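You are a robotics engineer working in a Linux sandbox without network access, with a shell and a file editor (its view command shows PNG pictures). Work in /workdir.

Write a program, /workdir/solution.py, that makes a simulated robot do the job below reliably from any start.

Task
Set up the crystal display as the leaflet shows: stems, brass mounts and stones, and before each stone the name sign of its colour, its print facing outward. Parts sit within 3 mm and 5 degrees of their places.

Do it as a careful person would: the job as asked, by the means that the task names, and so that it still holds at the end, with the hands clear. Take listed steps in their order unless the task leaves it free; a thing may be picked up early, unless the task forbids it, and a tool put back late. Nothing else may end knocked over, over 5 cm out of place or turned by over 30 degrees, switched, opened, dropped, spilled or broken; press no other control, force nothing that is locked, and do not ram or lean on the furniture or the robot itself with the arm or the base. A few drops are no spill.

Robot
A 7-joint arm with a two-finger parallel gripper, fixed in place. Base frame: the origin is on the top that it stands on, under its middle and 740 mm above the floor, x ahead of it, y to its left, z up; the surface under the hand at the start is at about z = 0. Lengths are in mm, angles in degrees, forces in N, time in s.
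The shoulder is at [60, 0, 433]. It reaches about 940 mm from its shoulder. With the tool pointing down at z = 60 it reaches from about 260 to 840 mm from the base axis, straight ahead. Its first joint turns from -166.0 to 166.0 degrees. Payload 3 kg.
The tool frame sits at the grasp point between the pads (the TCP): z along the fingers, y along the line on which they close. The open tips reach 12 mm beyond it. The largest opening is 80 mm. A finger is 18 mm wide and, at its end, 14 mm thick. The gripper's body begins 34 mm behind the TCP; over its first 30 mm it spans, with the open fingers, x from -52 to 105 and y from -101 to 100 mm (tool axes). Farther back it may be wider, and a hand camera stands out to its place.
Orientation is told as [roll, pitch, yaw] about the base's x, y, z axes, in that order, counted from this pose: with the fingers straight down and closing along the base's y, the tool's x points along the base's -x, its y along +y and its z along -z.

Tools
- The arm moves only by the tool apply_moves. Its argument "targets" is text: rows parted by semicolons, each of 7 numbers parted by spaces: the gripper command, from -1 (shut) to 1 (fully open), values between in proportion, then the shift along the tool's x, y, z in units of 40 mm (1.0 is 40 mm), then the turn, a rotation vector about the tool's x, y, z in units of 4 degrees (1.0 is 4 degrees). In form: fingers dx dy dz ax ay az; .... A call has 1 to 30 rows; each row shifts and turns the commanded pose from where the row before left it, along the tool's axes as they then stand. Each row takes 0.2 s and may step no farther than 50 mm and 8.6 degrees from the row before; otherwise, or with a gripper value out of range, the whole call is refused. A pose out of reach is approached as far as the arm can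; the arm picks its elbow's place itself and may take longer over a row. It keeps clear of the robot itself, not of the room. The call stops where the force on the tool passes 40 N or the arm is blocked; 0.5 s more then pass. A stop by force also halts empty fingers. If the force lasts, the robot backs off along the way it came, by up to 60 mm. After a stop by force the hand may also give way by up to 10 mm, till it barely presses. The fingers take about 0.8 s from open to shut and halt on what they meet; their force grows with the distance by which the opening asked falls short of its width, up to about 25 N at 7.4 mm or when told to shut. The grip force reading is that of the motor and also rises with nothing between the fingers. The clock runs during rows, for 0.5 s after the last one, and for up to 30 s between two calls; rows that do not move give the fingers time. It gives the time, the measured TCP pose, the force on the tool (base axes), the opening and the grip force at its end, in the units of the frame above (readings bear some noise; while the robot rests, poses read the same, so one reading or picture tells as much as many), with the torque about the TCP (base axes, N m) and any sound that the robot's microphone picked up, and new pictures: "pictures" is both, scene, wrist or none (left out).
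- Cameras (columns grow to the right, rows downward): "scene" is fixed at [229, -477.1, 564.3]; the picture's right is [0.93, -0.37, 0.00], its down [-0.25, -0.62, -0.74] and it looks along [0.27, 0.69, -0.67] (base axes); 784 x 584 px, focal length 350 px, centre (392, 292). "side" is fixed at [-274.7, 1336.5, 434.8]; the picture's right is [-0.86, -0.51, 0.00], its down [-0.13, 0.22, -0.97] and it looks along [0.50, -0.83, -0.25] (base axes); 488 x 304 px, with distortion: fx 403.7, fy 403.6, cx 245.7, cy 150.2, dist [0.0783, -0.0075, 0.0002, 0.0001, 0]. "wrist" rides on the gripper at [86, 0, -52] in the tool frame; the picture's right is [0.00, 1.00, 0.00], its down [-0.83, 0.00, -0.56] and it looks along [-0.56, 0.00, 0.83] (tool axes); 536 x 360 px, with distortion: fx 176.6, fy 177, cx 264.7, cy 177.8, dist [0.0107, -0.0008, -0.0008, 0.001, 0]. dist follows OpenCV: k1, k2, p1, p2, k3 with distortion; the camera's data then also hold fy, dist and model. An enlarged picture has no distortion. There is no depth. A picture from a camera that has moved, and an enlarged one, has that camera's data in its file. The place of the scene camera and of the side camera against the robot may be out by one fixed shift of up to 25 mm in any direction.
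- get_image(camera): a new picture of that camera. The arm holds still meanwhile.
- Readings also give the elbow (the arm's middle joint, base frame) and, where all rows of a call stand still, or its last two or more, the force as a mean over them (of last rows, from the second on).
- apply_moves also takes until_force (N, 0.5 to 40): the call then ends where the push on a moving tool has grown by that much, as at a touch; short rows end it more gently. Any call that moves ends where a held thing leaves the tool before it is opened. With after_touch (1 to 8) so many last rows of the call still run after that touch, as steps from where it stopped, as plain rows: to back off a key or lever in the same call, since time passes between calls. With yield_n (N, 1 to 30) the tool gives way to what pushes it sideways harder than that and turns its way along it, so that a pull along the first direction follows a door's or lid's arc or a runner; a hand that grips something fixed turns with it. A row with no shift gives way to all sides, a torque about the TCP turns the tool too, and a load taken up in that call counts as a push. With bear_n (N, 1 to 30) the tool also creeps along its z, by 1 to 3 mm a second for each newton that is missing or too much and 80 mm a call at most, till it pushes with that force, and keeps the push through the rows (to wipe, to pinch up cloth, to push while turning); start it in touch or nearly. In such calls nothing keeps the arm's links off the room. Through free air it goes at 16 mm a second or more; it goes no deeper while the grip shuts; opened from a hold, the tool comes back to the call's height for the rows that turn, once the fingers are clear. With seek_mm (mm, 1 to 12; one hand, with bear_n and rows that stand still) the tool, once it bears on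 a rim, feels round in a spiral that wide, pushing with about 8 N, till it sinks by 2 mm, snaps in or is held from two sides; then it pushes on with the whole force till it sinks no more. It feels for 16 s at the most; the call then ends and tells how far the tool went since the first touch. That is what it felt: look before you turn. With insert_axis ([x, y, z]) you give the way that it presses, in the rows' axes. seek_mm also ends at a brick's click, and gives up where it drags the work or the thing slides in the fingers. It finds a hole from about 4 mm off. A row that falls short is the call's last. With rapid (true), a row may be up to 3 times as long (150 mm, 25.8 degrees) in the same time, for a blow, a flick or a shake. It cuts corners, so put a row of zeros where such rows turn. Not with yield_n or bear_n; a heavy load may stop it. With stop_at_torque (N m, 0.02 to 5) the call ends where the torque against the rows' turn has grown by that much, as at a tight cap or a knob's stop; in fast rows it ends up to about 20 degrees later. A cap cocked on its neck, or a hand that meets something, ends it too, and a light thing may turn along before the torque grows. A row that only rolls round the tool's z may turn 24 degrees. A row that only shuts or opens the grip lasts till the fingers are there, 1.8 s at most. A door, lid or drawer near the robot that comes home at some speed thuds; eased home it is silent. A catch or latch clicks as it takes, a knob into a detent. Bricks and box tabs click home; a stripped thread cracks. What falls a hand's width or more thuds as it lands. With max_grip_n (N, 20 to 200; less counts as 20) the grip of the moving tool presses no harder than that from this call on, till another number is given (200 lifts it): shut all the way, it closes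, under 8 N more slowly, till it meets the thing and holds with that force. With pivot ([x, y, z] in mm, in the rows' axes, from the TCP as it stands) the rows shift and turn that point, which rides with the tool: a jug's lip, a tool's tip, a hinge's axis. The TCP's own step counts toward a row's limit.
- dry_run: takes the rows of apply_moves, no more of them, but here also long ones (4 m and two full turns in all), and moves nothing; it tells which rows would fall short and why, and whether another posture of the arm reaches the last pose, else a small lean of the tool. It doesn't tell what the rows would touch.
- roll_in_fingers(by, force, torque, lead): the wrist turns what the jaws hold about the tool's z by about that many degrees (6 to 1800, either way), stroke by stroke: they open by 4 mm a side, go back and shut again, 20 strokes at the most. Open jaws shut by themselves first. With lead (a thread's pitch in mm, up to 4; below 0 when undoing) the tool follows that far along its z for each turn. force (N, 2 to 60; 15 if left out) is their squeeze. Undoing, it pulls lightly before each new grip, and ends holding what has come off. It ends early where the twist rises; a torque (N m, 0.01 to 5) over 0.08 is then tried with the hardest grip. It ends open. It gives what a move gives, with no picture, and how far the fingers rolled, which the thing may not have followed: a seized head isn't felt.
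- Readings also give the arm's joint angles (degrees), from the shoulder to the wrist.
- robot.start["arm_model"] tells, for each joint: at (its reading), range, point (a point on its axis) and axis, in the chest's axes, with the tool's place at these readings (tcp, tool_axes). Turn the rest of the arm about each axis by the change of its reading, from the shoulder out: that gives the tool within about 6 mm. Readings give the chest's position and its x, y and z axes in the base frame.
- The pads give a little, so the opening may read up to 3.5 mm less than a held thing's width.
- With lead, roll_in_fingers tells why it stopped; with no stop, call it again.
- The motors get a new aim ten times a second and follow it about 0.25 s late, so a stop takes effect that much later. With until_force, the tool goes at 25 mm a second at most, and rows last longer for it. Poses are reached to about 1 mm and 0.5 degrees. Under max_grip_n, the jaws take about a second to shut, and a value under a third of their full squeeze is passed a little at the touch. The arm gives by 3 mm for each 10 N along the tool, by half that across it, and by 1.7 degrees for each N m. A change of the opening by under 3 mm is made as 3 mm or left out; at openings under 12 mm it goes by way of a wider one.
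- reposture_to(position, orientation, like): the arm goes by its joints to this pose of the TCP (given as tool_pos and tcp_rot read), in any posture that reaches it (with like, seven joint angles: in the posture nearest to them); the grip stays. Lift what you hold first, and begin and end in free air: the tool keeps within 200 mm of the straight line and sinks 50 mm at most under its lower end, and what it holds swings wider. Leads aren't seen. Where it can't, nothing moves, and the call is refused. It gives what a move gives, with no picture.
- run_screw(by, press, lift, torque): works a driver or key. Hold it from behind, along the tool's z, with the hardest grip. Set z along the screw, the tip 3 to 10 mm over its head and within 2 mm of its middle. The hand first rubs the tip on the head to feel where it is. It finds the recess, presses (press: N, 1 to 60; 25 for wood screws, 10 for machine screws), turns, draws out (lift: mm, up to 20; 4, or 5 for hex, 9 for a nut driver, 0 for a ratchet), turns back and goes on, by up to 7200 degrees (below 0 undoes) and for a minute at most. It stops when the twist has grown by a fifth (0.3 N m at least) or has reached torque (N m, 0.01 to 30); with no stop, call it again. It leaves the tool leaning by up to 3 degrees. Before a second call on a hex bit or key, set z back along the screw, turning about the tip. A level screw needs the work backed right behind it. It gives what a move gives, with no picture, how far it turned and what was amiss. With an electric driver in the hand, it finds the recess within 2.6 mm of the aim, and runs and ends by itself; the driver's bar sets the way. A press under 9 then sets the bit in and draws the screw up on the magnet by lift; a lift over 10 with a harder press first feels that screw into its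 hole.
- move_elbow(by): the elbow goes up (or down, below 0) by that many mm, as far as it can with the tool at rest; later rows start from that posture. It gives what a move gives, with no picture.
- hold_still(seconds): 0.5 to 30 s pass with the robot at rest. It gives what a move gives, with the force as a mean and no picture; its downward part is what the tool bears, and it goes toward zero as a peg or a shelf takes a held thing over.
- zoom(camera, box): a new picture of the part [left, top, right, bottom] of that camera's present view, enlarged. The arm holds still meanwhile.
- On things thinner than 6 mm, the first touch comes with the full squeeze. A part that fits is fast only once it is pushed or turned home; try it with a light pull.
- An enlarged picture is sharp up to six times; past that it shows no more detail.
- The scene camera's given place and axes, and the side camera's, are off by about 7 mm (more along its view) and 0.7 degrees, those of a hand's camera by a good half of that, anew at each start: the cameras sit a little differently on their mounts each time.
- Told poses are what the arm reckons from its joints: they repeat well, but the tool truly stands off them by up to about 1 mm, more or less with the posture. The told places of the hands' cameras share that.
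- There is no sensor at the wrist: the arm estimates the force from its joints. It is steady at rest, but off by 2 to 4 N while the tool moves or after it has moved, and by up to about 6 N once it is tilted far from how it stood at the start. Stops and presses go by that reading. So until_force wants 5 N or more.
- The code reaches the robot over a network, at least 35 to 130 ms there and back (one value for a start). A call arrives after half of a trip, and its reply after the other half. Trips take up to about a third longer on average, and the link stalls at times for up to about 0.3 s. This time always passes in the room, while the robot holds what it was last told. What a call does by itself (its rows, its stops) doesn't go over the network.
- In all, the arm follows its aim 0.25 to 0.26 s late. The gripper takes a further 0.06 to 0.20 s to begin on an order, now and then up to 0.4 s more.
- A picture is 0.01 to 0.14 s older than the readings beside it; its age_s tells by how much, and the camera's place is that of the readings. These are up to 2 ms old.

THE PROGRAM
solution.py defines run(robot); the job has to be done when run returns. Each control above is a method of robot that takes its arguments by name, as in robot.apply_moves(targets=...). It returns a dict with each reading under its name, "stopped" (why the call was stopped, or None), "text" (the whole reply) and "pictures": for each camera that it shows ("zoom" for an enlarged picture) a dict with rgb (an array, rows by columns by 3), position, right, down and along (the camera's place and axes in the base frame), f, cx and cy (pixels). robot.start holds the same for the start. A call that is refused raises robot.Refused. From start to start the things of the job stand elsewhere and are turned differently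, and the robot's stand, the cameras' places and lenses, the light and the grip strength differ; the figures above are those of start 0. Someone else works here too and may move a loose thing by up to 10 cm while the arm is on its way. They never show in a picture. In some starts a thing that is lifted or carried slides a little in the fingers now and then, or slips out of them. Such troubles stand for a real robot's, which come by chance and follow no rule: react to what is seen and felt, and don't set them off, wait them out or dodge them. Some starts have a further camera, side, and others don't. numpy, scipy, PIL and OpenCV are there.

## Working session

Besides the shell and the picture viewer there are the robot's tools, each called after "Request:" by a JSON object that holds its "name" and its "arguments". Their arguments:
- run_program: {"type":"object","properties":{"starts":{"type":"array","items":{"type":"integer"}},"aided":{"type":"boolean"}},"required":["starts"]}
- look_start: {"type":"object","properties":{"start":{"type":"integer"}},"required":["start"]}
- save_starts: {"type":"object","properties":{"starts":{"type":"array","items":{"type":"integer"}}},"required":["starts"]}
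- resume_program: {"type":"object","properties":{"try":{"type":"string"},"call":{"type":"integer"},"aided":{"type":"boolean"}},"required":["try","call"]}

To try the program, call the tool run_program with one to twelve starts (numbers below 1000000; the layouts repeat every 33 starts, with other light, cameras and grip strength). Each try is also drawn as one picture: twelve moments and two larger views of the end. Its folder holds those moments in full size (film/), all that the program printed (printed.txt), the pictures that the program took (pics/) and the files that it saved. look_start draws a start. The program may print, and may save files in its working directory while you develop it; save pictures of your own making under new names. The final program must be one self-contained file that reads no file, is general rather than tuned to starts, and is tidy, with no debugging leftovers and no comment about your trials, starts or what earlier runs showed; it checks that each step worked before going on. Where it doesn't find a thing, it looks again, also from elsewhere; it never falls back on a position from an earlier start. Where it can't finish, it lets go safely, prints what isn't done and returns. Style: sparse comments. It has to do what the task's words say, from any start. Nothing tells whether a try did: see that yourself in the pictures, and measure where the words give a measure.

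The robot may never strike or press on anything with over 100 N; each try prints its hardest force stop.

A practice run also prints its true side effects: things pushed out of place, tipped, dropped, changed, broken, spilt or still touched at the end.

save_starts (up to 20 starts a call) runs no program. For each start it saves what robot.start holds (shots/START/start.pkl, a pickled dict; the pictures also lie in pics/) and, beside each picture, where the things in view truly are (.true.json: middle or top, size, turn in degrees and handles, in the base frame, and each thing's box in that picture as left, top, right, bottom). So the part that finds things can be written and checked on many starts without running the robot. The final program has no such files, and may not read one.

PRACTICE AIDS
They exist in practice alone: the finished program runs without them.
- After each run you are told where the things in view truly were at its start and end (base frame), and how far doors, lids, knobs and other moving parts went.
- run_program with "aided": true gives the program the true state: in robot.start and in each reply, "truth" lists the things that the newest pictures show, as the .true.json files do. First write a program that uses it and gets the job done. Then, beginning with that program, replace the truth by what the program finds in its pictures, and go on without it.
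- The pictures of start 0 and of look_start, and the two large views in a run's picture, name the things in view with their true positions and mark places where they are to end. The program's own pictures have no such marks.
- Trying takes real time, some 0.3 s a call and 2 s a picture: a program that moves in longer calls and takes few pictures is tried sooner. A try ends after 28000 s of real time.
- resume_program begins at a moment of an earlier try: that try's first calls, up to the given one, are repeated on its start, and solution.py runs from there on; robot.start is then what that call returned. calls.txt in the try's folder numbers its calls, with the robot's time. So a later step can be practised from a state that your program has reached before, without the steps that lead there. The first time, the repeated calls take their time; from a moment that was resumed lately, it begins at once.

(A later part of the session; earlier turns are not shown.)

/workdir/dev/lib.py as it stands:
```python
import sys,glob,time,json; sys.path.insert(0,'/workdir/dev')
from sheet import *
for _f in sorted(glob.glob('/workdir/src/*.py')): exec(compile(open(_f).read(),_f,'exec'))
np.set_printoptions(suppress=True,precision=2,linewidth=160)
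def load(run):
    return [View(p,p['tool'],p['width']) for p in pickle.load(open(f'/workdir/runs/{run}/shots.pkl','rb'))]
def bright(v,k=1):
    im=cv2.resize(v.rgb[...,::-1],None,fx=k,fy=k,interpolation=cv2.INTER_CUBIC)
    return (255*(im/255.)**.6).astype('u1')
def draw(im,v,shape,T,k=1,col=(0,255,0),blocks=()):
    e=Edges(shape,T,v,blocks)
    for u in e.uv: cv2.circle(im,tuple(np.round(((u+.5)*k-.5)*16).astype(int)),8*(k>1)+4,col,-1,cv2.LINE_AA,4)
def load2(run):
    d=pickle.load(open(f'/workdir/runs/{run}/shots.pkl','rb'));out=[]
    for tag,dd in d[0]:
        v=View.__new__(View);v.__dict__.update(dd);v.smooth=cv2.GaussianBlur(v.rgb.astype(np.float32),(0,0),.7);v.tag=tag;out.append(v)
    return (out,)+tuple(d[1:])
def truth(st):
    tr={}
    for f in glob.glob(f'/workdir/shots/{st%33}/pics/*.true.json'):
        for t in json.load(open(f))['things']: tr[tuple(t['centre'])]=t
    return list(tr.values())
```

Request:
{"name": "run_program", "arguments": {"starts": [0,1,2,3,4,5,6,8,9]}}

```text
start 0: the program ran to its end; ended at 95 s after 62 calls; force stops 0; side effects: none; picture: runs/011_start0/film.png
truly, at the start (base frame, mm): short brass stem middle [435.0, 438.0, 42.0], turned -89.0 degrees; brass mount middle [207.0, 419.0, 13.0], turned -126.0 degrees; purple amethyst stone middle [151.0, -256.0, 33.0], turned -136.0 degrees; purple name sign middle [317.0, -65.0, 28.0], turned -95.0 degrees; medium brass stem middle [434.0, 538.0, 57.0], turned -89.0 degrees; brass mount middle [310.0, 667.0, 13.0], turned -10.0 degrees; pink rose quartz stone middle [445.0, -210.0, 22.0], turned -93.0 degrees; pink name sign middle [396.0, -73.0, 28.0], turned -95.0 degrees; long brass stem middle [434.0, 588.0, 72.0], turned -89.0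 degrees; brass mount middle [164.0, 537.0, 13.0], turned -126.0 degrees; green malachite stone middle [405.0, -331.0, 29.0], turned 68.0 degrees; green name sign middle [237.0, -58.0, 28.0], turned -95.0 degrees; medium brass stem middle [436.0, 388.0, 57.0], turned -89.0 degrees; brass mount middle [531.0, 617.0, 13.0], turned -121.0 degrees; blue lapis stone middle [244.0, -230.0, 35.0], turned 173.0 degrees; blue name sign middle [357.0, -69.0, 28.0], turned -95.0 degrees
truly, at the end (base frame, mm): short brass stem middle [435.0, 438.0, 42.0], turned -89.0 degrees; brass mount middle [207.0, 419.0, 13.0], turned -126.0 degrees; purple amethyst stone middle [151.0, -256.0, 33.0], turned -136.0 degrees; purple name sign middle [317.0, -65.0, 28.0], turned -95.0 degrees; medium brass stem middle [434.0, 538.0, 57.0], turned -89.0 degrees; brass mount middle [310.0, 667.0, 13.0], turned -10.0 degrees; pink rose quartz stone middle [445.0, -210.0, 22.0], turned -93.0 degrees; pink name sign middle [396.0, -73.0, 28.0], turned -95.0 degrees; long brass stem middle [434.0, 588.0, 72.0], turned -89.0 degrees; brass mount middle [164.0, 537.0, 13.0], turned -126.0 degrees; green malachite stone middle [405.0, -331.0, 29.0], turned 68.0 degrees; green name sign middle [237.0, -58.0, 28.0], turned -95.0 degrees; medium brass stem middle [436.0, 388.0, 57.0], turned -89.0 degrees; brass mount middle [531.0, 617.0, 13.0], turned -121.0 degrees; blue lapis stone middle [244.0, -230.0, 35.0], turned 173.0 degrees; blue name sign middle [357.0, -69.0, 28.0], turned -95.0 degrees

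start 1: the program ran to its end; ended at 55 s after 40 calls; force stops 0; side effects: none; picture: runs/011_start1/film.png
truly, at the start (base frame, mm): short brass stem middle [390.0, 338.0, 42.0], turned -92.0 degrees; brass mount middle [426.0, 205.0, 13.0], turned 81.0 degrees; purple amethyst stone middle [305.0, -324.0, 33.0], turned -155.0 degrees; purple name sign middle [338.0, -152.0, 28.0], turned -95.0 degrees; medium brass stem middle [394.0, 438.0, 57.0], turned -92.0 degrees; brass mount middle [150.0, 281.0, 13.0], turned -98.0 degrees; pink rose quartz stone middle [423.0, -284.0, 22.0], turned 6.0 degrees; pink name sign middle [417.0, -158.0, 28.0], turned -95.0 degrees; long brass stem middle [395.0, 488.0, 72.0], turned -92.0 degrees; brass mount middle [561.0, 493.0, 13.0], turned -93.0 degrees; green malachite stone middle [144.0, -254.0, 29.0], turned 168.0 degrees; green name sign middle [258.0, -145.0, 28.0], turned -95.0 degrees; medium brass stem middle [388.0, 288.0, 57.0], turned -92.0 degrees; brass mount middle [394.0, 144.0, 13.0], turned 86.0 degrees; blue lapis stone middle [198.0, -378.0, 35.0], turned 132.0 degrees; blue name sign middle [377.0, -155.0, 28.0], turned -95.0 degrees
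truly, at the end (base frame, mm): short brass stem middle [390.0, 338.0, 42.0], turned -92.0 degrees; brass mount middle [426.0, 205.0, 13.0], turned 81.0 degrees; purple amethyst stone middle [305.0, -324.0, 33.0], turned -155.0 degrees; purple name sign middle [338.0, -152.0, 28.0], turned -95.0 degrees; medium brass stem middle [394.0, 438.0, 57.0], turned -92.0 degrees; brass mount middle [150.0, 281.0, 13.0], turned -98.0 degrees; pink rose quartz stone middle [423.0, -284.0, 22.0], turned 6.0 degrees; pink name sign middle [417.0, -158.0, 28.0], turned -95.0 degrees; long brass stem middle [395.0, 488.0, 72.0], turned -92.0 degrees; brass mount middle [561.0, 493.0, 13.0], turned -93.0 degrees; green malachite stone middle [144.0, -254.0, 29.0], turned 168.0 degrees; green name sign middle [258.0, -145.0, 28.0], turned -95.0 degrees; medium brass stem middle [388.0, 288.0, 57.0], turned -92.0 degrees; brass mount middle [394.0, 144.0, 13.0], turned 86.0 degrees; blue lapis stone middle [198.0, -378.0, 35.0], turned 132.0 degrees; blue name sign middle [377.0, -155.0, 28.0], turned -95.0 degrees

start 2: the program ran to its end; ended at 67 s after 37 calls; force stops 1, the hardest at 158 N; side effects: none; picture: runs/011_start2/film.png
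truly, at the start (base frame, mm): short brass stem middle [316.0, 264.0, 42.0], turned -43.0 degrees; brass mount middle [483.0, 82.0, 13.0], turned -18.0 degrees; purple amethyst stone middle [849.0, -290.0, 33.0], turned -75.0 degrees; purple name sign middle [605.0, -203.0, 28.0], turned -55.0 degrees; medium brass stem middle [244.0, 332.0, 57.0], turned -43.0 degrees; brass mount middle [262.0, -17.0, 13.0], turned -83.0 degrees; pink rose quartz stone middle [630.0, -355.0, 22.0], turned 109.0 degrees; pink name sign middle [670.0, -157.0, 28.0], turned -55.0 degrees; long brass stem middle [207.0, 366.0, 72.0], turned -43.0 degrees; brass mount middle [124.0, 300.0, 13.0], turned 141.0 degrees; green malachite stone middle [850.0, -164.0, 29.0], turned -111.0 degrees; green name sign middle [539.0, -249.0, 28.0], turned -55.0 degrees; medium brass stem middle [353.0, 229.0, 57.0], turned -43.0 degrees; brass mount middle [456.0, 358.0, 13.0], turned 89.0 degrees; blue lapis stone middle [709.0, -251.0, 35.0], turned -28.0 degrees; blue name sign middle [637.0, -180.0, 28.0], turned -55.0 degrees
truly, at the end (base frame, mm): short brass stem middle [316.0, 264.0, 42.0], turned -43.0 degrees; brass mount middle [483.0, 82.0, 13.0], turned -18.0 degrees; purple amethyst stone middle [849.0, -290.0, 33.0], turned -75.0 degrees; purple name sign middle [605.0, -203.0, 28.0], turned -55.0 degrees; medium brass stem middle [244.0, 332.0, 57.0], turned -43.0 degrees; brass mount middle [262.0, -17.0, 13.0], turned -83.0 degrees; pink rose quartz stone middle [630.0, -355.0, 22.0], turned 109.0 degrees; pink name sign middle [670.0, -157.0, 28.0], turned -55.0 degrees; long brass stem middle [207.0, 366.0, 72.0], turned -43.0 degrees; brass mount middle [124.0,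 300.0, 13.0], turned 141.0 degrees; green malachite stone middle [850.0, -164.0, 29.0], turned -111.0 degrees; green name sign middle [539.0, -249.0, 28.0], turned -55.0 degrees; medium brass stem middle [353.0, 229.0, 57.0], turned -43.0 degrees; brass mount middle [456.0, 358.0, 13.0], turned 89.0 degrees; blue lapis stone middle [709.0, -251.0, 35.0], turned -28.0 degrees; blue name sign middle [637.0, -180.0, 28.0], turned -55.0 degrees

start 3: the program ran to its end; ended at 97 s after 61 calls; force stops 0; side effects: none; picture: runs/011_start3/film.png
truly, at the start (base frame, mm): short brass stem middle [316.0, 254.0, 42.0], turned -39.0 degrees; brass mount middle [424.0, 178.0, 13.0], turned 111.0 degrees; purple amethyst stone middle [717.0, -298.0, 33.0], turned 53.0 degrees; purple name sign middle [608.0, -132.0, 28.0], turned -48.0 degrees; medium brass stem middle [238.0, 317.0, 57.0], turned -39.0 degrees; brass mount middle [484.0, 113.0, 13.0], turned 138.0 degrees; pink rose quartz stone middle [323.0, -227.0, 22.0], turned -112.0 degrees; pink name sign middle [667.0, -78.0, 28.0], turned -48.0 degrees; long brass stem middle [199.0, 348.0, 72.0], turned -39.0 degrees; brass mount middle [352.0, 339.0, 13.0], turned 65.0 degrees; green malachite stone middle [528.0, 23.0, 29.0], turned 141.0 degrees; green name sign middle [549.0, -186.0, 28.0], turned -48.0 degrees; medium brass stem middle [355.0, 222.0, 57.0], turned -39.0 degrees; brass mount middle [223.0, 211.0, 13.0], turned -23.0 degrees; blue lapis stone middle [476.0, -257.0, 35.0], turned 34.0 degrees; blue name sign middle [637.0, -105.0, 28.0], turned -48.0 degrees
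truly, at the end (base frame, mm): short brass stem middle [316.0, 254.0, 42.0], turned -39.0 degrees; brass mount middle [424.0, 178.0, 13.0], turned 111.0 degrees; purple amethyst stone middle [717.0, -298.0, 33.0], turned 53.0 degrees; purple name sign middle [608.0, -132.0, 28.0], turned -48.0 degrees; medium brass stem middle [238.0, 317.0, 57.0], turned -39.0 degrees; brass mount middle [484.0, 113.0, 13.0], turned 138.0 degrees; pink rose quartz stone middle [323.0, -227.0, 22.0], turned -112.0 degrees; pink name sign middle [667.0, -78.0, 28.0], turned -48.0 degrees; long brass stem middle [199.0, 348.0, 72.0], turned -39.0 degrees; brass mount middle [352.0, 339.0, 13.0], turned 65.0 degrees; green malachite stone middle [528.0, 23.0, 29.0], turned 141.0 degrees; green name sign middle [549.0, -186.0, 28.0], turned -48.0 degrees; medium brass stem middle [355.0, 222.0, 57.0], turned -39.0 degrees; brass mount middle [223.0, 211.0, 13.0], turned -23.0 degrees; blue lapis stone middle [476.0, -257.0, 35.0], turned 34.0 degrees; blue name sign middle [637.0, -105.0, 28.0], turned -48.0 degrees

start 4: the program ran to its end; ended at 95 s after 58 calls; force stops 0; side effects: none; picture: runs/011_start4/film.png
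truly, at the start (base frame, mm): short brass stem middle [410.0, 425.0, 42.0], turned -92.0 degrees; brass mount middle [144.0, 402.0, 13.0], turned -124.0 degrees; purple amethyst stone middle [305.0, -210.0, 33.0], turned 103.0 degrees; purple name sign middle [260.0, -53.0, 28.0], turned -93.0 degrees; medium brass stem middle [413.0, 525.0, 57.0], turned -92.0 degrees; brass mount middle [516.0, 401.0, 13.0], turned 77.0 degrees; pink rose quartz stone middle [409.0, 20.0, 22.0], turned 174.0 degrees; pink name sign middle [339.0, -57.0, 28.0], turned -93.0 degrees; long brass stem middle [415.0, 574.0, 72.0], turned -92.0 degrees; brass mount middle [208.0, 557.0, 13.0], turned 10.0 degrees; green malachite stone middle [144.0, -266.0, 29.0], turned -73.0 degrees; green name sign middle [180.0, -49.0, 28.0], turned -93.0 degrees; medium brass stem middle [409.0, 375.0, 57.0], turned -92.0 degrees; brass mount middle [399.0, 239.0, 13.0], turned -30.0 degrees; blue lapis stone middle [320.0, -137.0, 35.0], turned -114.0 degrees; blue name sign middle [299.0, -55.0, 28.0], turned -93.0 degrees
truly, at the end (base frame, mm): short brass stem middle [410.0, 425.0, 42.0], turned -92.0 degrees; brass mount middle [144.0, 402.0, 13.0], turned -124.0 degrees; purple amethyst stone middle [305.0, -210.0, 33.0], turned 103.0 degrees; purple name sign middle [260.0, -53.0, 28.0], turned -93.0 degrees; medium brass stem middle [413.0, 525.0, 57.0], turned -92.0 degrees; brass mount middle [516.0, 401.0, 13.0], turned 77.0 degrees; pink rose quartz stone middle [409.0, 20.0, 22.0], turned 174.0 degrees; pink name sign middle [339.0, -57.0, 28.0], turned -93.0 degrees; long brass stem middle [415.0, 574.0, 72.0], turned -92.0 degrees; brass mount middle [208.0, 557.0, 13.0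], turned 10.0 degrees; green malachite stone middle [144.0, -266.0, 29.0], turned -73.0 degrees; green name sign middle [180.0, -49.0, 28.0], turned -93.0 degrees; medium brass stem middle [409.0, 375.0, 57.0], turned -92.0 degrees; brass mount middle [399.0, 239.0, 13.0], turned -30.0 degrees; blue lapis stone middle [320.0, -137.0, 35.0], turned -114.0 degrees; blue name sign middle [299.0, -55.0, 28.0], turned -93.0 degrees

start 5: the program ran to its end; ended at 114 s after 72 calls; force stops 0; side effects: none; picture: runs/011_start5/film.png
truly, at the start (base frame, mm): short brass stem middle [427.0, 10.0, 42.0], turned -90.0 degrees; brass mount middle [610.0, 16.0, 13.0], turned -46.0 degrees; purple amethyst stone middle [120.0, -446.0, 33.0], turned 83.0 degrees; purple name sign middle [319.0, -514.0, 28.0], turned -113.0 degrees; medium brass stem middle [427.0, 110.0, 57.0], turned -90.0 degrees; brass mount middle [341.0, 203.0, 13.0], turned 115.0 degrees; pink rose quartz stone middle [261.0, -671.0, 22.0], turned 103.0 degrees; pink name sign middle [393.0, -545.0, 28.0], turned -113.0 degrees; long brass stem middle [427.0, 160.0, 72.0], turned -90.0 degrees; brass mount middle [546.0, 0.0, 13.0], turned 2.0 degrees; green malachite stone middle [517.0, -596.0, 29.0], turned 138.0 degrees; green name sign middle [246.0, -483.0, 28.0], turned -113.0 degrees; medium brass stem middle [427.0, -40.0, 57.0], turned -90.0 degrees; brass mount middle [167.0, -123.0, 13.0], turned 110.0 degrees; blue lapis stone middle [399.0, -677.0, 35.0], turned -157.0 degrees; blue name sign middle [356.0, -530.0, 28.0], turned -113.0 degrees
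truly, at the end (base frame, mm): short brass stem middle [427.0, 10.0, 42.0], turned -90.0 degrees; brass mount middle [610.0, 16.0, 13.0], turned -46.0 degrees; purple amethyst stone middle [120.0, -446.0, 33.0], turned 83.0 degrees; purple name sign middle [319.0, -514.0, 28.0], turned -113.0 degrees; medium brass stem middle [427.0, 110.0, 57.0], turned -90.0 degrees; brass mount middle [341.0, 203.0, 13.0], turned 115.0 degrees; pink rose quartz stone middle [261.0, -671.0, 22.0], turned 103.0 degrees; pink name sign middle [393.0, -545.0, 28.0], turned -113.0 degrees; long brass stem middle [427.0, 160.0, 72.0], turned -90.0 degrees; brass mount middle [546.0, 0.0, 13.0], turned 2.0 degrees; green malachite stone middle [517.0, -596.0, 29.0], turned 138.0 degrees; green name sign middle [246.0, -483.0, 28.0], turned -113.0 degrees; medium brass stem middle [427.0, -40.0, 57.0], turned -90.0 degrees; brass mount middle [167.0, -123.0, 13.0], turned 110.0 degrees; blue lapis stone middle [399.0, -677.0, 35.0], turned -157.0 degrees; blue name sign middle [356.0, -530.0, 28.0], turned -113.0 degrees

start 6: the program ran to its end; ended at 100 s after 63 calls; force stops 0; side effects: none; picture: runs/011_start6/film.png
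truly, at the start (base frame, mm): short brass stem middle [251.0, 335.0, 42.0], turned -44.0 degrees; brass mount middle [464.0, 116.0, 13.0], turned -59.0 degrees; purple amethyst stone middle [529.0, 39.0, 33.0], turned -148.0 degrees; purple name sign middle [573.0, -54.0, 28.0], turned -45.0 degrees; medium brass stem middle [179.0, 405.0, 57.0], turned -44.0 degrees; brass mount middle [217.0, -18.0, 13.0], turned 155.0 degrees; pink rose quartz stone middle [755.0, 70.0, 22.0], turned -102.0 degrees; pink name sign middle [630.0, 3.0, 28.0], turned -45.0 degrees; long brass stem middle [143.0, 439.0, 72.0], turned -44.0 degrees; brass mount middle [59.0, 457.0, 13.0], turned 27.0 degrees; green malachite stone middle [621.0, -216.0, 29.0], turned 35.0 degrees; green name sign middle [517.0, -111.0, 28.0], turned -45.0 degrees; medium brass stem middle [286.0, 300.0, 57.0], turned -44.0 degrees; brass mount middle [175.0, 165.0, 13.0], turned -10.0 degrees; blue lapis stone middle [537.0, -317.0, 35.0], turned 84.0 degrees; blue name sign middle [601.0, -26.0, 28.0], turned -45.0 degrees
truly, at the end (base frame, mm): short brass stem middle [251.0, 335.0, 42.0], turned -44.0 degrees; brass mount middle [464.0, 116.0, 13.0], turned -59.0 degrees; purple amethyst stone middle [529.0, 39.0, 33.0], turned -148.0 degrees; purple name sign middle [573.0, -54.0, 28.0], turned -45.0 degrees; medium brass stem middle [179.0, 405.0, 57.0], turned -44.0 degrees; brass mount middle [217.0, -18.0, 13.0], turned 155.0 degrees; pink rose quartz stone middle [755.0, 70.0, 22.0], turned -102.0 degrees; pink name sign middle [630.0, 3.0, 28.0], turned -45.0 degrees; long brass stem middle [143.0, 439.0, 72.0], turned -44.0 degrees; brass mount middle [59.0, 457.0, 13.0], turned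 27.0 degrees; green malachite stone middle [621.0, -216.0, 29.0], turned 35.0 degrees; green name sign middle [517.0, -111.0, 28.0], turned -45.0 degrees; medium brass stem middle [286.0, 300.0, 57.0], turned -44.0 degrees; brass mount middle [175.0, 165.0, 13.0], turned -10.0 degrees; blue lapis stone middle [537.0, -317.0, 35.0], turned 84.0 degrees; blue name sign middle [601.0, -26.0, 28.0], turned -45.0 degrees

start 8: the program ran to its end; ended at 99 s after 58 calls; force stops 0; side effects: none; picture: runs/011_start8/film.png
truly, at the start (base frame, mm): short brass stem middle [430.0, 270.0, 42.0], turned -93.0 degrees; brass mount middle [242.0, 280.0, 13.0], turned -140.0 degrees; purple amethyst stone middle [308.0, -315.0, 33.0], turned 78.0 degrees; purple name sign middle [245.0, -216.0, 28.0], turned -89.0 degrees; medium brass stem middle [436.0, 370.0, 57.0], turned -93.0 degrees; brass mount middle [399.0, 531.0, 13.0], turned -99.0 degrees; pink rose quartz stone middle [135.0, -396.0, 22.0], turned 139.0 degrees; pink name sign middle [325.0, -215.0, 28.0], turned -89.0 degrees; long brass stem middle [439.0, 420.0, 72.0], turned -93.0 degrees; brass mount middle [160.0, 475.0, 13.0], turned -127.0 degrees; green malachite stone middle [441.0, 31.0, 29.0], turned -67.0 degrees; green name sign middle [165.0, -217.0, 28.0], turned -89.0 degrees; medium brass stem middle [427.0, 220.0, 57.0], turned -93.0 degrees; brass mount middle [402.0, 110.0, 13.0], turned -15.0 degrees; blue lapis stone middle [80.0, -292.0, 35.0], turned 160.0 degrees; blue name sign middle [285.0, -216.0, 28.0], turned -89.0 degrees
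truly, at the end (base frame, mm): short brass stem middle [430.0, 270.0, 42.0], turned -93.0 degrees; brass mount middle [242.0, 280.0, 13.0], turned -140.0 degrees; purple amethyst stone middle [308.0, -315.0, 33.0], turned 78.0 degrees; purple name sign middle [245.0, -216.0, 28.0], turned -89.0 degrees; medium brass stem middle [436.0, 370.0, 57.0], turned -93.0 degrees; brass mount middle [399.0, 531.0, 13.0], turned -99.0 degrees; pink rose quartz stone middle [135.0, -396.0, 22.0], turned 139.0 degrees; pink name sign middle [325.0, -215.0, 28.0], turned -89.0 degrees; long brass stem middle [439.0, 420.0, 72.0], turned -93.0 degrees; brass mount middle [160.0, 475.0, 13.0], turned -127.0 degrees; green malachite stone middle [441.0, 31.0, 29.0], turned -67.0 degrees; green name sign middle [165.0, -217.0, 28.0], turned -89.0 degrees; medium brass stem middle [427.0, 220.0, 57.0], turned -93.0 degrees; brass mount middle [402.0, 110.0, 13.0], turned -15.0 degrees; blue lapis stone middle [80.0, -292.0, 35.0], turned 160.0 degrees; blue name sign middle [285.0, -216.0, 28.0], turned -89.0 degrees

start 9: the program ran to its end; ended at 97 s after 58 calls; force stops 0; side effects: none; picture: runs/011_start9/film.png
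truly, at the start (base frame, mm): short brass stem middle [348.0, 81.0, 42.0], turned -85.0 degrees; brass mount middle [206.0, 49.0, 13.0], turned 158.0 degrees; purple amethyst stone middle [129.0, -535.0, 33.0], turned 153.0 degrees; purple name sign middle [264.0, -406.0, 28.0], turned -94.0 degrees; medium brass stem middle [340.0, 180.0, 57.0], turned -85.0 degrees; brass mount middle [373.0, 299.0, 13.0], turned -160.0 degrees; pink rose quartz stone middle [276.0, -597.0, 22.0], turned -168.0 degrees; pink name sign middle [344.0, -411.0, 28.0], turned -94.0 degrees; long brass stem middle [336.0, 230.0, 72.0], turned -85.0 degrees; brass mount middle [177.0, 167.0, 13.0], turned -100.0 degrees; green malachite stone middle [179.0, -622.0, 29.0], turned -141.0 degrees; green name sign middle [184.0, -401.0, 28.0], turned -94.0 degrees; medium brass stem middle [352.0, 31.0, 57.0], turned -85.0 degrees; brass mount middle [556.0, 221.0, 13.0], turned 157.0 degrees; blue lapis stone middle [70.0, -324.0, 35.0], turned 14.0 degrees; blue name sign middle [304.0, -409.0, 28.0], turned -94.0 degrees
truly, at the end (base frame, mm): short brass stem middle [348.0, 81.0, 42.0], turned -85.0 degrees; brass mount middle [206.0, 49.0, 13.0], turned 158.0 degrees; purple amethyst stone middle [129.0, -535.0, 33.0], turned 153.0 degrees; purple name sign middle [264.0, -406.0, 28.0], turned -94.0 degrees; medium brass stem middle [340.0, 180.0, 57.0], turned -85.0 degrees; brass mount middle [373.0, 299.0, 13.0], turned -160.0 degrees; pink rose quartz stone middle [276.0, -597.0, 22.0], turned -168.0 degrees; pink name sign middle [344.0, -411.0, 28.0], turned -94.0 degrees; long brass stem middle [336.0, 230.0, 72.0], turned -85.0 degrees; brass mount middle [177.0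, 167.0, 13.0], turned -100.0 degrees; green malachite stone middle [179.0, -622.0, 29.0], turned -141.0 degrees; green name sign middle [184.0, -401.0, 28.0], turned -94.0 degrees; medium brass stem middle [352.0, 31.0, 57.0], turned -85.0 degrees; brass mount middle [556.0, 221.0, 13.0], turned 157.0 degrees; blue lapis stone middle [70.0, -324.0, 35.0], turned 14.0 degrees; blue name sign middle [304.0, -409.0, 28.0], turned -94.0 degrees
```

Request:
{"name": "run_program", "arguments": {"starts": [10,11,12,13,15,16,17,18,19]}}

```text
start 10: the program ran to its end; ended at 91 s after 56 calls; force stops 0; side effects: none; picture: runs/012_start10/film.png
truly, at the start (base frame, mm): short brass stem middle [247.0, 290.0, 42.0], turned -45.0 degrees; brass mount middle [207.0, 196.0, 13.0], turned -42.0 degrees; purple amethyst stone middle [600.0, -265.0, 33.0], turned 176.0 degrees; purple name sign middle [572.0, -129.0, 28.0], turned -41.0 degrees; medium brass stem middle [177.0, 360.0, 57.0], turned -45.0 degrees; brass mount middle [461.0, 110.0, 13.0], turned 27.0 degrees; pink rose quartz stone middle [713.0, -113.0, 22.0], turned 21.0 degrees; pink name sign middle [624.0, -69.0, 28.0], turned -41.0 degrees; long brass stem middle [141.0, 396.0, 72.0], turned -45.0 degrees; brass mount middle [348.0, 475.0, 13.0], turned 87.0 degrees; green malachite stone middle [466.0, -415.0, 29.0], turned 142.0 degrees; green name sign middle [519.0, -190.0, 28.0], turned -41.0 degrees; medium brass stem middle [283.0, 254.0, 57.0], turned -45.0 degrees; brass mount middle [301.0, 400.0, 13.0], turned -92.0 degrees; blue lapis stone middle [516.0, -276.0, 35.0], turned 22.0 degrees; blue name sign middle [598.0, -99.0, 28.0], turned -41.0 degrees
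truly, at the end (base frame, mm): short brass stem middle [247.0, 290.0, 42.0], turned -45.0 degrees; brass mount middle [207.0, 196.0, 13.0], turned -42.0 degrees; purple amethyst stone middle [600.0, -265.0, 33.0], turned 176.0 degrees; purple name sign middle [572.0, -129.0, 28.0], turned -41.0 degrees; medium brass stem middle [177.0, 360.0, 57.0], turned -45.0 degrees; brass mount middle [461.0, 110.0, 13.0], turned 27.0 degrees; pink rose quartz stone middle [713.0, -113.0, 22.0], turned 21.0 degrees; pink name sign middle [624.0, -69.0, 28.0], turned -41.0 degrees; long brass stem middle [141.0, 396.0, 72.0], turned -45.0 degrees; brass mount middle [348.0, 475.0, 13.0], turned 87.0 degrees; green malachite stone middle [466.0, -415.0, 29.0], turned 142.0 degrees; green name sign middle [519.0, -190.0, 28.0], turned -41.0 degrees; medium brass stem middle [283.0, 254.0, 57.0], turned -45.0 degrees; brass mount middle [301.0, 400.0, 13.0], turned -92.0 degrees; blue lapis stone middle [516.0, -276.0, 35.0], turned 22.0 degrees; blue name sign middle [598.0, -99.0, 28.0], turned -41.0 degrees

start 11: the program ran to its end; ended at 90 s after 59 calls; force stops 0; side effects: none; picture: runs/012_start11/film.png
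truly, at the start (base frame, mm): short brass stem middle [301.0, 279.0, 42.0], turned -45.0 degrees; brass mount middle [391.0, 363.0, 13.0], turned 148.0 degrees; purple amethyst stone middle [784.0, -132.0, 33.0], turned -37.0 degrees; purple name sign middle [604.0, -150.0, 28.0], turned -43.0 degrees; medium brass stem middle [230.0, 350.0, 57.0], turned -45.0 degrees; brass mount middle [424.0, 176.0, 13.0], turned -80.0 degrees; pink rose quartz stone middle [729.0, -193.0, 22.0], turned -56.0 degrees; pink name sign middle [658.0, -92.0, 28.0], turned -43.0 degrees; long brass stem middle [194.0, 385.0, 72.0], turned -45.0 degrees; brass mount middle [53.0, 294.0, 13.0], turned 170.0 degrees; green malachite stone middle [863.0, -197.0, 29.0], turned -178.0 degrees; green name sign middle [549.0, -209.0, 28.0], turned -43.0 degrees; medium brass stem middle [336.0, 244.0, 57.0], turned -45.0 degrees; brass mount middle [90.0, 416.0, 13.0], turned -62.0 degrees; blue lapis stone middle [437.0, -275.0, 35.0], turned -95.0 degrees; blue name sign middle [631.0, -121.0, 28.0], turned -43.0 degrees
truly, at the end (base frame, mm): short brass stem middle [301.0, 279.0, 42.0], turned -45.0 degrees; brass mount middle [391.0, 363.0, 13.0], turned 148.0 degrees; purple amethyst stone middle [784.0, -132.0, 33.0], turned -37.0 degrees; purple name sign middle [604.0, -150.0, 28.0], turned -43.0 degrees; medium brass stem middle [230.0, 350.0, 57.0], turned -45.0 degrees; brass mount middle [424.0, 176.0, 13.0], turned -80.0 degrees; pink rose quartz stone middle [729.0, -193.0, 22.0], turned -56.0 degrees; pink name sign middle [658.0, -92.0, 28.0], turned -43.0 degrees; long brass stem middle [194.0, 385.0, 72.0], turned -45.0 degrees; brass mount middle [53.0, 294.0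, 13.0], turned 170.0 degrees; green malachite stone middle [863.0, -197.0, 29.0], turned -178.0 degrees; green name sign middle [549.0, -209.0, 28.0], turned -43.0 degrees; medium brass stem middle [336.0, 244.0, 57.0], turned -45.0 degrees; brass mount middle [90.0, 416.0, 13.0], turned -62.0 degrees; blue lapis stone middle [437.0, -275.0, 35.0], turned -95.0 degrees; blue name sign middle [631.0, -121.0, 28.0], turned -43.0 degrees

start 12: the program ran to its end; ended at 100 s after 61 calls; force stops 0; side effects: none; picture: runs/012_start12/film.png
truly, at the start (base frame, mm): short brass stem middle [297.0, 239.0, 42.0], turned -49.0 degrees; brass mount middle [255.0, -15.0, 13.0], turned 87.0 degrees; purple amethyst stone middle [823.0, -120.0, 33.0], turned 11.0 degrees; purple name sign middle [641.0, -192.0, 28.0], turned -47.0 degrees; medium brass stem middle [232.0, 315.0, 57.0], turned -49.0 degrees; brass mount middle [280.0, 394.0, 13.0], turned 79.0 degrees; pink rose quartz stone middle [886.0, -182.0, 22.0], turned 101.0 degrees; pink name sign middle [699.0, -138.0, 28.0], turned -47.0 degrees; long brass stem middle [199.0, 353.0, 72.0], turned -49.0 degrees; brass mount middle [173.0, 217.0, 13.0], turned 50.0 degrees; green malachite stone middle [680.0, -304.0, 29.0], turned -87.0 degrees; green name sign middle [582.0, -247.0, 28.0], turned -47.0 degrees; medium brass stem middle [329.0, 201.0, 57.0], turned -49.0 degrees; brass mount middle [439.0, 109.0, 13.0], turned -173.0 degrees; blue lapis stone middle [409.0, -235.0, 35.0], turned 158.0 degrees; blue name sign middle [670.0, -165.0, 28.0], turned -47.0 degrees
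truly, at the end (base frame, mm): short brass stem middle [297.0, 239.0, 42.0], turned -49.0 degrees; brass mount middle [255.0, -15.0, 13.0], turned 87.0 degrees; purple amethyst stone middle [823.0, -120.0, 33.0], turned 11.0 degrees; purple name sign middle [641.0, -192.0, 28.0], turned -47.0 degrees; medium brass stem middle [232.0, 315.0, 57.0], turned -49.0 degrees; brass mount middle [280.0, 394.0, 13.0], turned 79.0 degrees; pink rose quartz stone middle [886.0, -182.0, 22.0], turned 101.0 degrees; pink name sign middle [699.0, -138.0, 28.0], turned -47.0 degrees; long brass stem middle [199.0, 353.0, 72.0], turned -49.0 degrees; brass mount middle [173.0, 217.0, 13.0], turned 50.0 degrees; green malachite stone middle [680.0, -304.0, 29.0], turned -87.0 degrees; green name sign middle [582.0, -247.0, 28.0], turned -47.0 degrees; medium brass stem middle [329.0, 201.0, 57.0], turned -49.0 degrees; brass mount middle [439.0, 109.0, 13.0], turned -173.0 degrees; blue lapis stone middle [409.0, -235.0, 35.0], turned 158.0 degrees; blue name sign middle [670.0, -165.0, 28.0], turned -47.0 degrees

start 13: the program ran to its end; ended at 119 s after 74 calls; force stops 0; side effects: none; picture: runs/012_start13/film.png
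truly, at the start (base frame, mm): short brass stem middle [410.0, 535.0, 42.0], turned -90.0 degrees; brass mount middle [403.0, 335.0, 13.0], turned 117.0 degrees; purple amethyst stone middle [489.0, 10.0, 33.0], turned 98.0 degrees; purple name sign middle [290.0, 9.0, 28.0], turned -112.0 degrees; medium brass stem middle [410.0, 635.0, 57.0], turned -90.0 degrees; brass mount middle [307.0, 488.0, 13.0], turned -23.0 degrees; pink rose quartz stone middle [177.0, -160.0, 22.0], turned -157.0 degrees; pink name sign middle [364.0, -21.0, 28.0], turned -112.0 degrees; long brass stem middle [410.0, 685.0, 72.0], turned -90.0 degrees; brass mount middle [155.0, 752.0, 13.0], turned -48.0 degrees; green malachite stone middle [363.0, -116.0, 29.0], turned -71.0 degrees; green name sign middle [215.0, 39.0, 28.0], turned -112.0 degrees; medium brass stem middle [410.0, 485.0, 57.0], turned -90.0 degrees; brass mount middle [288.0, 646.0, 13.0], turned 180.0 degrees; blue lapis stone middle [547.0, -20.0, 35.0], turned -58.0 degrees; blue name sign middle [327.0, -6.0, 28.0], turned -112.0 degrees
truly, at the end (base frame, mm): short brass stem middle [410.0, 535.0, 42.0], turned -90.0 degrees; brass mount middle [403.0, 335.0, 13.0], turned 117.0 degrees; purple amethyst stone middle [489.0, 10.0, 33.0], turned 98.0 degrees; purple name sign middle [290.0, 9.0, 28.0], turned -112.0 degrees; medium brass stem middle [410.0, 635.0, 57.0], turned -90.0 degrees; brass mount middle [307.0, 488.0, 13.0], turned -23.0 degrees; pink rose quartz stone middle [177.0, -160.0, 22.0], turned -157.0 degrees; pink name sign middle [364.0, -21.0, 28.0], turned -112.0 degrees; long brass stem middle [410.0, 685.0, 72.0], turned -90.0 degrees; brass mount middle [155.0, 752.0, 13.0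], turned -48.0 degrees; green malachite stone middle [363.0, -116.0, 29.0], turned -71.0 degrees; green name sign middle [215.0, 39.0, 28.0], turned -112.0 degrees; medium brass stem middle [410.0, 485.0, 57.0], turned -90.0 degrees; brass mount middle [288.0, 646.0, 13.0], turned 180.0 degrees; blue lapis stone middle [547.0, -20.0, 35.0], turned -58.0 degrees; blue name sign middle [327.0, -6.0, 28.0], turned -112.0 degrees

start 15: the program ran to its end; ended at 106 s after 66 calls; force stops 0; side effects: none; picture: runs/012_start15/film.png
truly, at the start (base frame, mm): short brass stem middle [298.0, 205.0, 42.0], turned -94.0 degrees; brass mount middle [377.0, 148.0, 13.0], turned -170.0 degrees; purple amethyst stone middle [141.0, -247.0, 33.0], turned -15.0 degrees; purple name sign middle [319.0, -407.0, 28.0], turned -81.0 degrees; medium brass stem middle [304.0, 305.0, 57.0], turned -94.0 degrees; brass mount middle [223.0, 104.0, 13.0], turned -7.0 degrees; pink rose quartz stone middle [324.0, -655.0, 22.0], turned -70.0 degrees; pink name sign middle [398.0, -395.0, 28.0], turned -81.0 degrees; long brass stem middle [308.0, 355.0, 72.0], turned -94.0 degrees; brass mount middle [429.0, -127.0, 13.0], turned 110.0 degrees; green malachite stone middle [361.0, -527.0, 29.0], turned -6.0 degrees; green name sign middle [240.0, -418.0, 28.0], turned -81.0 degrees; medium brass stem middle [295.0, 155.0, 57.0], turned -94.0 degrees; brass mount middle [393.0, 83.0, 13.0], turned -146.0 degrees; blue lapis stone middle [507.0, -411.0, 35.0], turned -121.0 degrees; blue name sign middle [359.0, -401.0, 28.0], turned -81.0 degrees
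truly, at the end (base frame, mm): short brass stem middle [298.0, 205.0, 42.0], turned -94.0 degrees; brass mount middle [377.0, 148.0, 13.0], turned -170.0 degrees; purple amethyst stone middle [141.0, -247.0, 33.0], turned -15.0 degrees; purple name sign middle [319.0, -407.0, 28.0], turned -81.0 degrees; medium brass stem middle [304.0, 305.0, 57.0], turned -94.0 degrees; brass mount middle [223.0, 104.0, 13.0], turned -7.0 degrees; pink rose quartz stone middle [324.0, -655.0, 22.0], turned -70.0 degrees; pink name sign middle [398.0, -395.0, 28.0], turned -81.0 degrees; long brass stem middle [308.0, 355.0, 72.0], turned -94.0 degrees; brass mount middle [429.0, -127.0, 13.0], turned 110.0 degrees; green malachite stone middle [361.0, -527.0, 29.0], turned -6.0 degrees; green name sign middle [240.0, -418.0, 28.0], turned -81.0 degrees; medium brass stem middle [295.0, 155.0, 57.0], turned -94.0 degrees; brass mount middle [393.0, 83.0, 13.0], turned -146.0 degrees; blue lapis stone middle [507.0, -411.0, 35.0], turned -121.0 degrees; blue name sign middle [359.0, -401.0, 28.0], turned -81.0 degrees

start 16: the program ran to its end; ended at 90 s after 55 calls; force stops 0; side effects: none; picture: runs/012_start16/film.png
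truly, at the start (base frame, mm): short brass stem middle [691.0, 152.0, 42.0], turned -132.0 degrees; brass mount middle [456.0, -37.0, 13.0], turned 4.0 degrees; purple amethyst stone middle [226.0, -345.0, 33.0], turned 57.0 degrees; purple name sign middle [244.0, -109.0, 28.0], turned -137.0 degrees; medium brass stem middle [758.0, 226.0, 57.0], turned -132.0 degrees; brass mount middle [529.0, 60.0, 13.0], turned -102.0 degrees; pink rose quartz stone middle [-33.0, -248.0, 22.0], turned 12.0 degrees; pink name sign middle [299.0, -167.0, 28.0], turned -137.0 degrees; long brass stem middle [791.0, 263.0, 72.0], turned -132.0 degrees; brass mount middle [667.0, 245.0, 13.0], turned 144.0 degrees; green malachite stone middle [112.0, -185.0, 29.0], turned -15.0 degrees; green name sign middle [189.0, -51.0, 28.0], turned -137.0 degrees; medium brass stem middle [657.0, 115.0, 57.0], turned -132.0 degrees; brass mount middle [783.0, 87.0, 13.0], turned -85.0 degrees; blue lapis stone middle [336.0, -361.0, 35.0], turned -147.0 degrees; blue name sign middle [271.0, -138.0, 28.0], turned -137.0 degrees
truly, at the end (base frame, mm): short brass stem middle [691.0, 152.0, 42.0], turned -132.0 degrees; brass mount middle [456.0, -37.0, 13.0], turned 4.0 degrees; purple amethyst stone middle [226.0, -345.0, 33.0], turned 57.0 degrees; purple name sign middle [244.0, -109.0, 28.0], turned -137.0 degrees; medium brass stem middle [758.0, 226.0, 57.0], turned -132.0 degrees; brass mount middle [529.0, 60.0, 13.0], turned -102.0 degrees; pink rose quartz stone middle [-33.0, -248.0, 22.0], turned 12.0 degrees; pink name sign middle [299.0, -167.0, 28.0], turned -137.0 degrees; long brass stem middle [791.0, 263.0, 72.0], turned -132.0 degrees; brass mount middle [667.0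, 245.0, 13.0], turned 144.0 degrees; green malachite stone middle [112.0, -185.0, 29.0], turned -15.0 degrees; green name sign middle [189.0, -51.0, 28.0], turned -137.0 degrees; medium brass stem middle [657.0, 115.0, 57.0], turned -132.0 degrees; brass mount middle [783.0, 87.0, 13.0], turned -85.0 degrees; blue lapis stone middle [336.0, -361.0, 35.0], turned -147.0 degrees; blue name sign middle [271.0, -138.0, 28.0], turned -137.0 degrees

start 17: the program ran to its end; ended at 119 s after 70 calls; force stops 0; side effects: none; picture: runs/012_start17/film.png
truly, at the start (base frame, mm): short brass stem middle [265.0, 244.0, 42.0], turned -45.0 degrees; brass mount middle [179.0, 139.0, 13.0], turned -124.0 degrees; purple amethyst stone middle [496.0, -474.0, 33.0], turned 19.0 degrees; purple name sign middle [559.0, -155.0, 28.0], turned -44.0 degrees; medium brass stem middle [194.0, 315.0, 57.0], turned -45.0 degrees; brass mount middle [442.0, 37.0, 13.0], turned -148.0 degrees; pink rose quartz stone middle [807.0, -234.0, 22.0], turned -117.0 degrees; pink name sign middle [614.0, -97.0, 28.0], turned -44.0 degrees; long brass stem middle [159.0, 350.0, 72.0], turned -45.0 degrees; brass mount middle [399.0, 103.0, 13.0], turned 58.0 degrees; green malachite stone middle [610.0, -268.0, 29.0], turned -10.0 degrees; green name sign middle [503.0, -213.0, 28.0], turned -44.0 degrees; medium brass stem middle [301.0, 209.0, 57.0], turned -45.0 degrees; brass mount middle [351.0, 344.0, 13.0], turned -116.0 degrees; blue lapis stone middle [346.0, -330.0, 35.0], turned -36.0 degrees; blue name sign middle [586.0, -126.0, 28.0], turned -44.0 degrees
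truly, at the end (base frame, mm): short brass stem middle [265.0, 244.0, 42.0], turned -45.0 degrees; brass mount middle [179.0, 139.0, 13.0], turned -124.0 degrees; purple amethyst stone middle [496.0, -474.0, 33.0], turned 19.0 degrees; purple name sign middle [559.0, -155.0, 28.0], turned -44.0 degrees; medium brass stem middle [194.0, 315.0, 57.0], turned -45.0 degrees; brass mount middle [442.0, 37.0, 13.0], turned -148.0 degrees; pink rose quartz stone middle [807.0, -234.0, 22.0], turned -117.0 degrees; pink name sign middle [614.0, -97.0, 28.0], turned -44.0 degrees; long brass stem middle [159.0, 350.0, 72.0], turned -45.0 degrees; brass mount middle [399.0, 103.0, 13.0], turned 58.0 degrees; green malachite stone middle [610.0, -268.0, 29.0], turned -10.0 degrees; green name sign middle [503.0, -213.0, 28.0], turned -44.0 degrees; medium brass stem middle [301.0, 209.0, 57.0], turned -45.0 degrees; brass mount middle [351.0, 344.0, 13.0], turned -116.0 degrees; blue lapis stone middle [346.0, -330.0, 35.0], turned -36.0 degrees; blue name sign middle [586.0, -126.0, 28.0], turned -44.0 degrees

start 18: the program ran to its end; ended at 87 s after 59 calls; force stops 0; side effects: none; picture: runs/012_start18/film.png
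truly, at the start (base frame, mm): short brass stem middle [310.0, 35.0, 42.0], turned -90.0 degrees; brass mount middle [24.0, -214.0, 13.0], turned -2.0 degrees; purple amethyst stone middle [241.0, -572.0, 33.0], turned -87.0 degrees; purple name sign middle [207.0, -460.0, 28.0], turned -93.0 degrees; medium brass stem middle [310.0, 135.0, 57.0], turned -90.0 degrees; brass mount middle [323.0, -98.0, 13.0], turned -114.0 degrees; pink rose quartz stone middle [240.0, -758.0, 22.0], turned -26.0 degrees; pink name sign middle [287.0, -465.0, 28.0], turned -93.0 degrees; long brass stem middle [310.0, 185.0, 72.0], turned -90.0 degrees; brass mount middle [235.0, 235.0, 13.0], turned 88.0 degrees; green malachite stone middle [364.0, -582.0, 29.0], turned -170.0 degrees; green name sign middle [127.0, -456.0, 28.0], turned -93.0 degrees; medium brass stem middle [310.0, -15.0, 57.0], turned -90.0 degrees; brass mount middle [411.0, 205.0, 13.0], turned 113.0 degrees; blue lapis stone middle [220.0, -639.0, 35.0], turned -106.0 degrees; blue name sign middle [247.0, -463.0, 28.0], turned -93.0 degrees
truly, at the end (base frame, mm): short brass stem middle [310.0, 35.0, 42.0], turned -90.0 degrees; brass mount middle [24.0, -214.0, 13.0], turned -2.0 degrees; purple amethyst stone middle [241.0, -572.0, 33.0], turned -87.0 degrees; purple name sign middle [207.0, -460.0, 28.0], turned -93.0 degrees; medium brass stem middle [310.0, 135.0, 57.0], turned -90.0 degrees; brass mount middle [323.0, -98.0, 13.0], turned -114.0 degrees; pink rose quartz stone middle [240.0, -758.0, 22.0], turned -26.0 degrees; pink name sign middle [287.0, -465.0, 28.0], turned -93.0 degrees; long brass stem middle [310.0, 185.0, 72.0], turned -90.0 degrees; brass mount middle [235.0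, 235.0, 13.0], turned 88.0 degrees; green malachite stone middle [364.0, -582.0, 29.0], turned -170.0 degrees; green name sign middle [127.0, -456.0, 28.0], turned -93.0 degrees; medium brass stem middle [310.0, -15.0, 57.0], turned -90.0 degrees; brass mount middle [411.0, 205.0, 13.0], turned 113.0 degrees; blue lapis stone middle [220.0, -639.0, 35.0], turned -106.0 degrees; blue name sign middle [247.0, -463.0, 28.0], turned -93.0 degrees

start 19: the program ran to its end; ended at 42 s after 34 calls; force stops 0; side effects: none; picture: runs/012_start19/film.png
truly, at the start (base frame, mm): short brass stem middle [265.0, 315.0, 42.0], turned -45.0 degrees; brass mount middle [185.0, 530.0, 13.0], turned 60.0 degrees; purple amethyst stone middle [678.0, -166.0, 33.0], turned 52.0 degrees; purple name sign middle [571.0, -65.0, 28.0], turned -46.0 degrees; medium brass stem middle [194.0, 385.0, 57.0], turned -45.0 degrees; brass mount middle [170.0, 184.0, 13.0], turned -18.0 degrees; pink rose quartz stone middle [432.0, -213.0, 22.0], turned 22.0 degrees; pink name sign middle [628.0, -9.0, 28.0], turned -46.0 degrees; long brass stem middle [159.0, 421.0, 72.0], turned -45.0 degrees; brass mount middle [65.0, 391.0, 13.0], turned -75.0 degrees; green malachite stone middle [323.0, -199.0, 29.0], turned 130.0 degrees; green name sign middle [514.0, -121.0, 28.0], turned -46.0 degrees; medium brass stem middle [301.0, 279.0, 57.0], turned -45.0 degrees; brass mount middle [415.0, 497.0, 13.0], turned 30.0 degrees; blue lapis stone middle [612.0, -243.0, 35.0], turned 39.0 degrees; blue name sign middle [599.0, -37.0, 28.0], turned -46.0 degrees
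truly, at the end (base frame, mm): short brass stem middle [265.0, 315.0, 42.0], turned -45.0 degrees; brass mount middle [185.0, 530.0, 13.0], turned 60.0 degrees; purple amethyst stone middle [678.0, -166.0, 33.0], turned 52.0 degrees; purple name sign middle [571.0, -65.0, 28.0], turned -46.0 degrees; medium brass stem middle [194.0, 385.0, 57.0], turned -45.0 degrees; brass mount middle [170.0, 184.0, 13.0], turned -18.0 degrees; pink rose quartz stone middle [432.0, -213.0, 22.0], turned 22.0 degrees; pink name sign middle [628.0, -9.0, 28.0], turned -46.0 degrees; long brass stem middle [159.0, 421.0, 72.0], turned -45.0 degrees; brass mount middle [65.0, 391.0, 13.0], turned -75.0 degrees; green malachite stone middle [323.0, -199.0, 29.0], turned 130.0 degrees; green name sign middle [514.0, -121.0, 28.0], turned -46.0 degrees; medium brass stem middle [301.0, 279.0, 57.0], turned -45.0 degrees; brass mount middle [415.0, 497.0, 13.0], turned 30.0 degrees; blue lapis stone middle [612.0, -243.0, 35.0], turned 39.0 degrees; blue name sign middle [599.0, -37.0, 28.0], turned -46.0 degrees
```

```bash
cd /workdir/dev && python chk.py 011 012
```

```text
011_start0 20 worst 579.2 ['short brass stem 270', 'medium brass stem 394', 'long brass stem 579', 'medium brass stem 270']  [['see_rack', 'STEM_RACK', 'score', '0.33'], ['see_rack', 'STEM_RACK', 'score', '0.52']] ['[] views 7 23'] ['real 111 clock 95'] []
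011_start1 0 worst 0.0 ['short brass stem missing', 'brass mount missing', 'purple amethyst stone missing', 'purple name sign missing', 'medium brass stem missing', 'brass mount missing', 'pink rose quartz stone missing', 'pink name sign missing', 'long brass stem missing', 'brass mount missing', 'green malachite stone missing', 'green name sign missing', 'medium brass stem missing', 'brass mount missing', 'blue lapis stone missing', 'blue name sign missing'] DESIGN? [] [] ['real 49 clock 55'] []
011_start2 5 worst 0.7 ['brass mount missing', 'purple amethyst stone missing', 'purple name sign missing', 'brass mount missing', 'pink rose quartz stone missing', 'pink name sign missing', 'brass mount missing', 'green malachite stone missing', 'green name sign missing', 'brass mount missing', 'blue lapis stone missing', 'blue name sign missing'] DESIGN? [] [] ['real 74 clock 66'] []
011_start3 20 worst 2.4 []  [] ['[] views 8 24'] ['real 108 clock 97'] []
011_start4 20 worst 1.6 []  [['see_rack', 'STEM_RACK', 'score', '0.29']] ['[] views 7 25'] ['real 106 clock 94'] []
011_start5 20 worst 2.7 []  [] ['[] views 8 23'] ['real 112 clock 114'] []
011_start6 20 worst 1.0 []  [] ['[] views 8 25'] ['real 109 clock 99'] []
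011_start8 20 worst 2.0 []  [] ['[] views 7 23'] ['real 106 clock 99'] []
011_start9 20 worst 2.0 []  [] ['[] views 7 22'] ['real 99 clock 97'] []
012_start10 20 worst 2.7 []  [] ['[] views 8 23'] ['real 109 clock 91'] []
012_start11 20 worst 1.1 []  [] ['[] views 8 23'] ['real 108 clock 90'] []
012_start12 20 worst 1.8 []  [] ['[] views 8 24'] ['real 111 clock 100'] []
012_start13 20 worst 1.5 []  [] ['[] views 8 29'] ['real 125 clock 119'] []
012_start15 20 worst 3.3 []  [] ['[] views 7 24'] ['real 110 clock 106'] []
012_start16 20 worst 3.3 []  [] ['[] views 8 22'] ['real 101 clock 89'] []
012_start17 20 worst 2.0 []  [] ['[] views 8 25'] ['real 118 clock 119'] []
012_start18 20 worst 1.7 []  [] ['[] views 7 24'] ['real 104 clock 86'] []
012_start19 0 worst 0.0 ['short brass stem missing', 'brass mount missing', 'purple amethyst stone missing', 'purple name sign missing', 'medium brass stem missing', 'brass mount missing', 'pink rose quartz stone missing', 'pink name sign missing', 'long brass stem missing', 'brass mount missing', 'green malachite stone missing', 'green name sign missing', 'medium brass stem missing', 'brass mount missing', 'blue lapis stone missing', 'blue name sign missing'] DESIGN? [] [] ['real 41 clock 42'] []
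```

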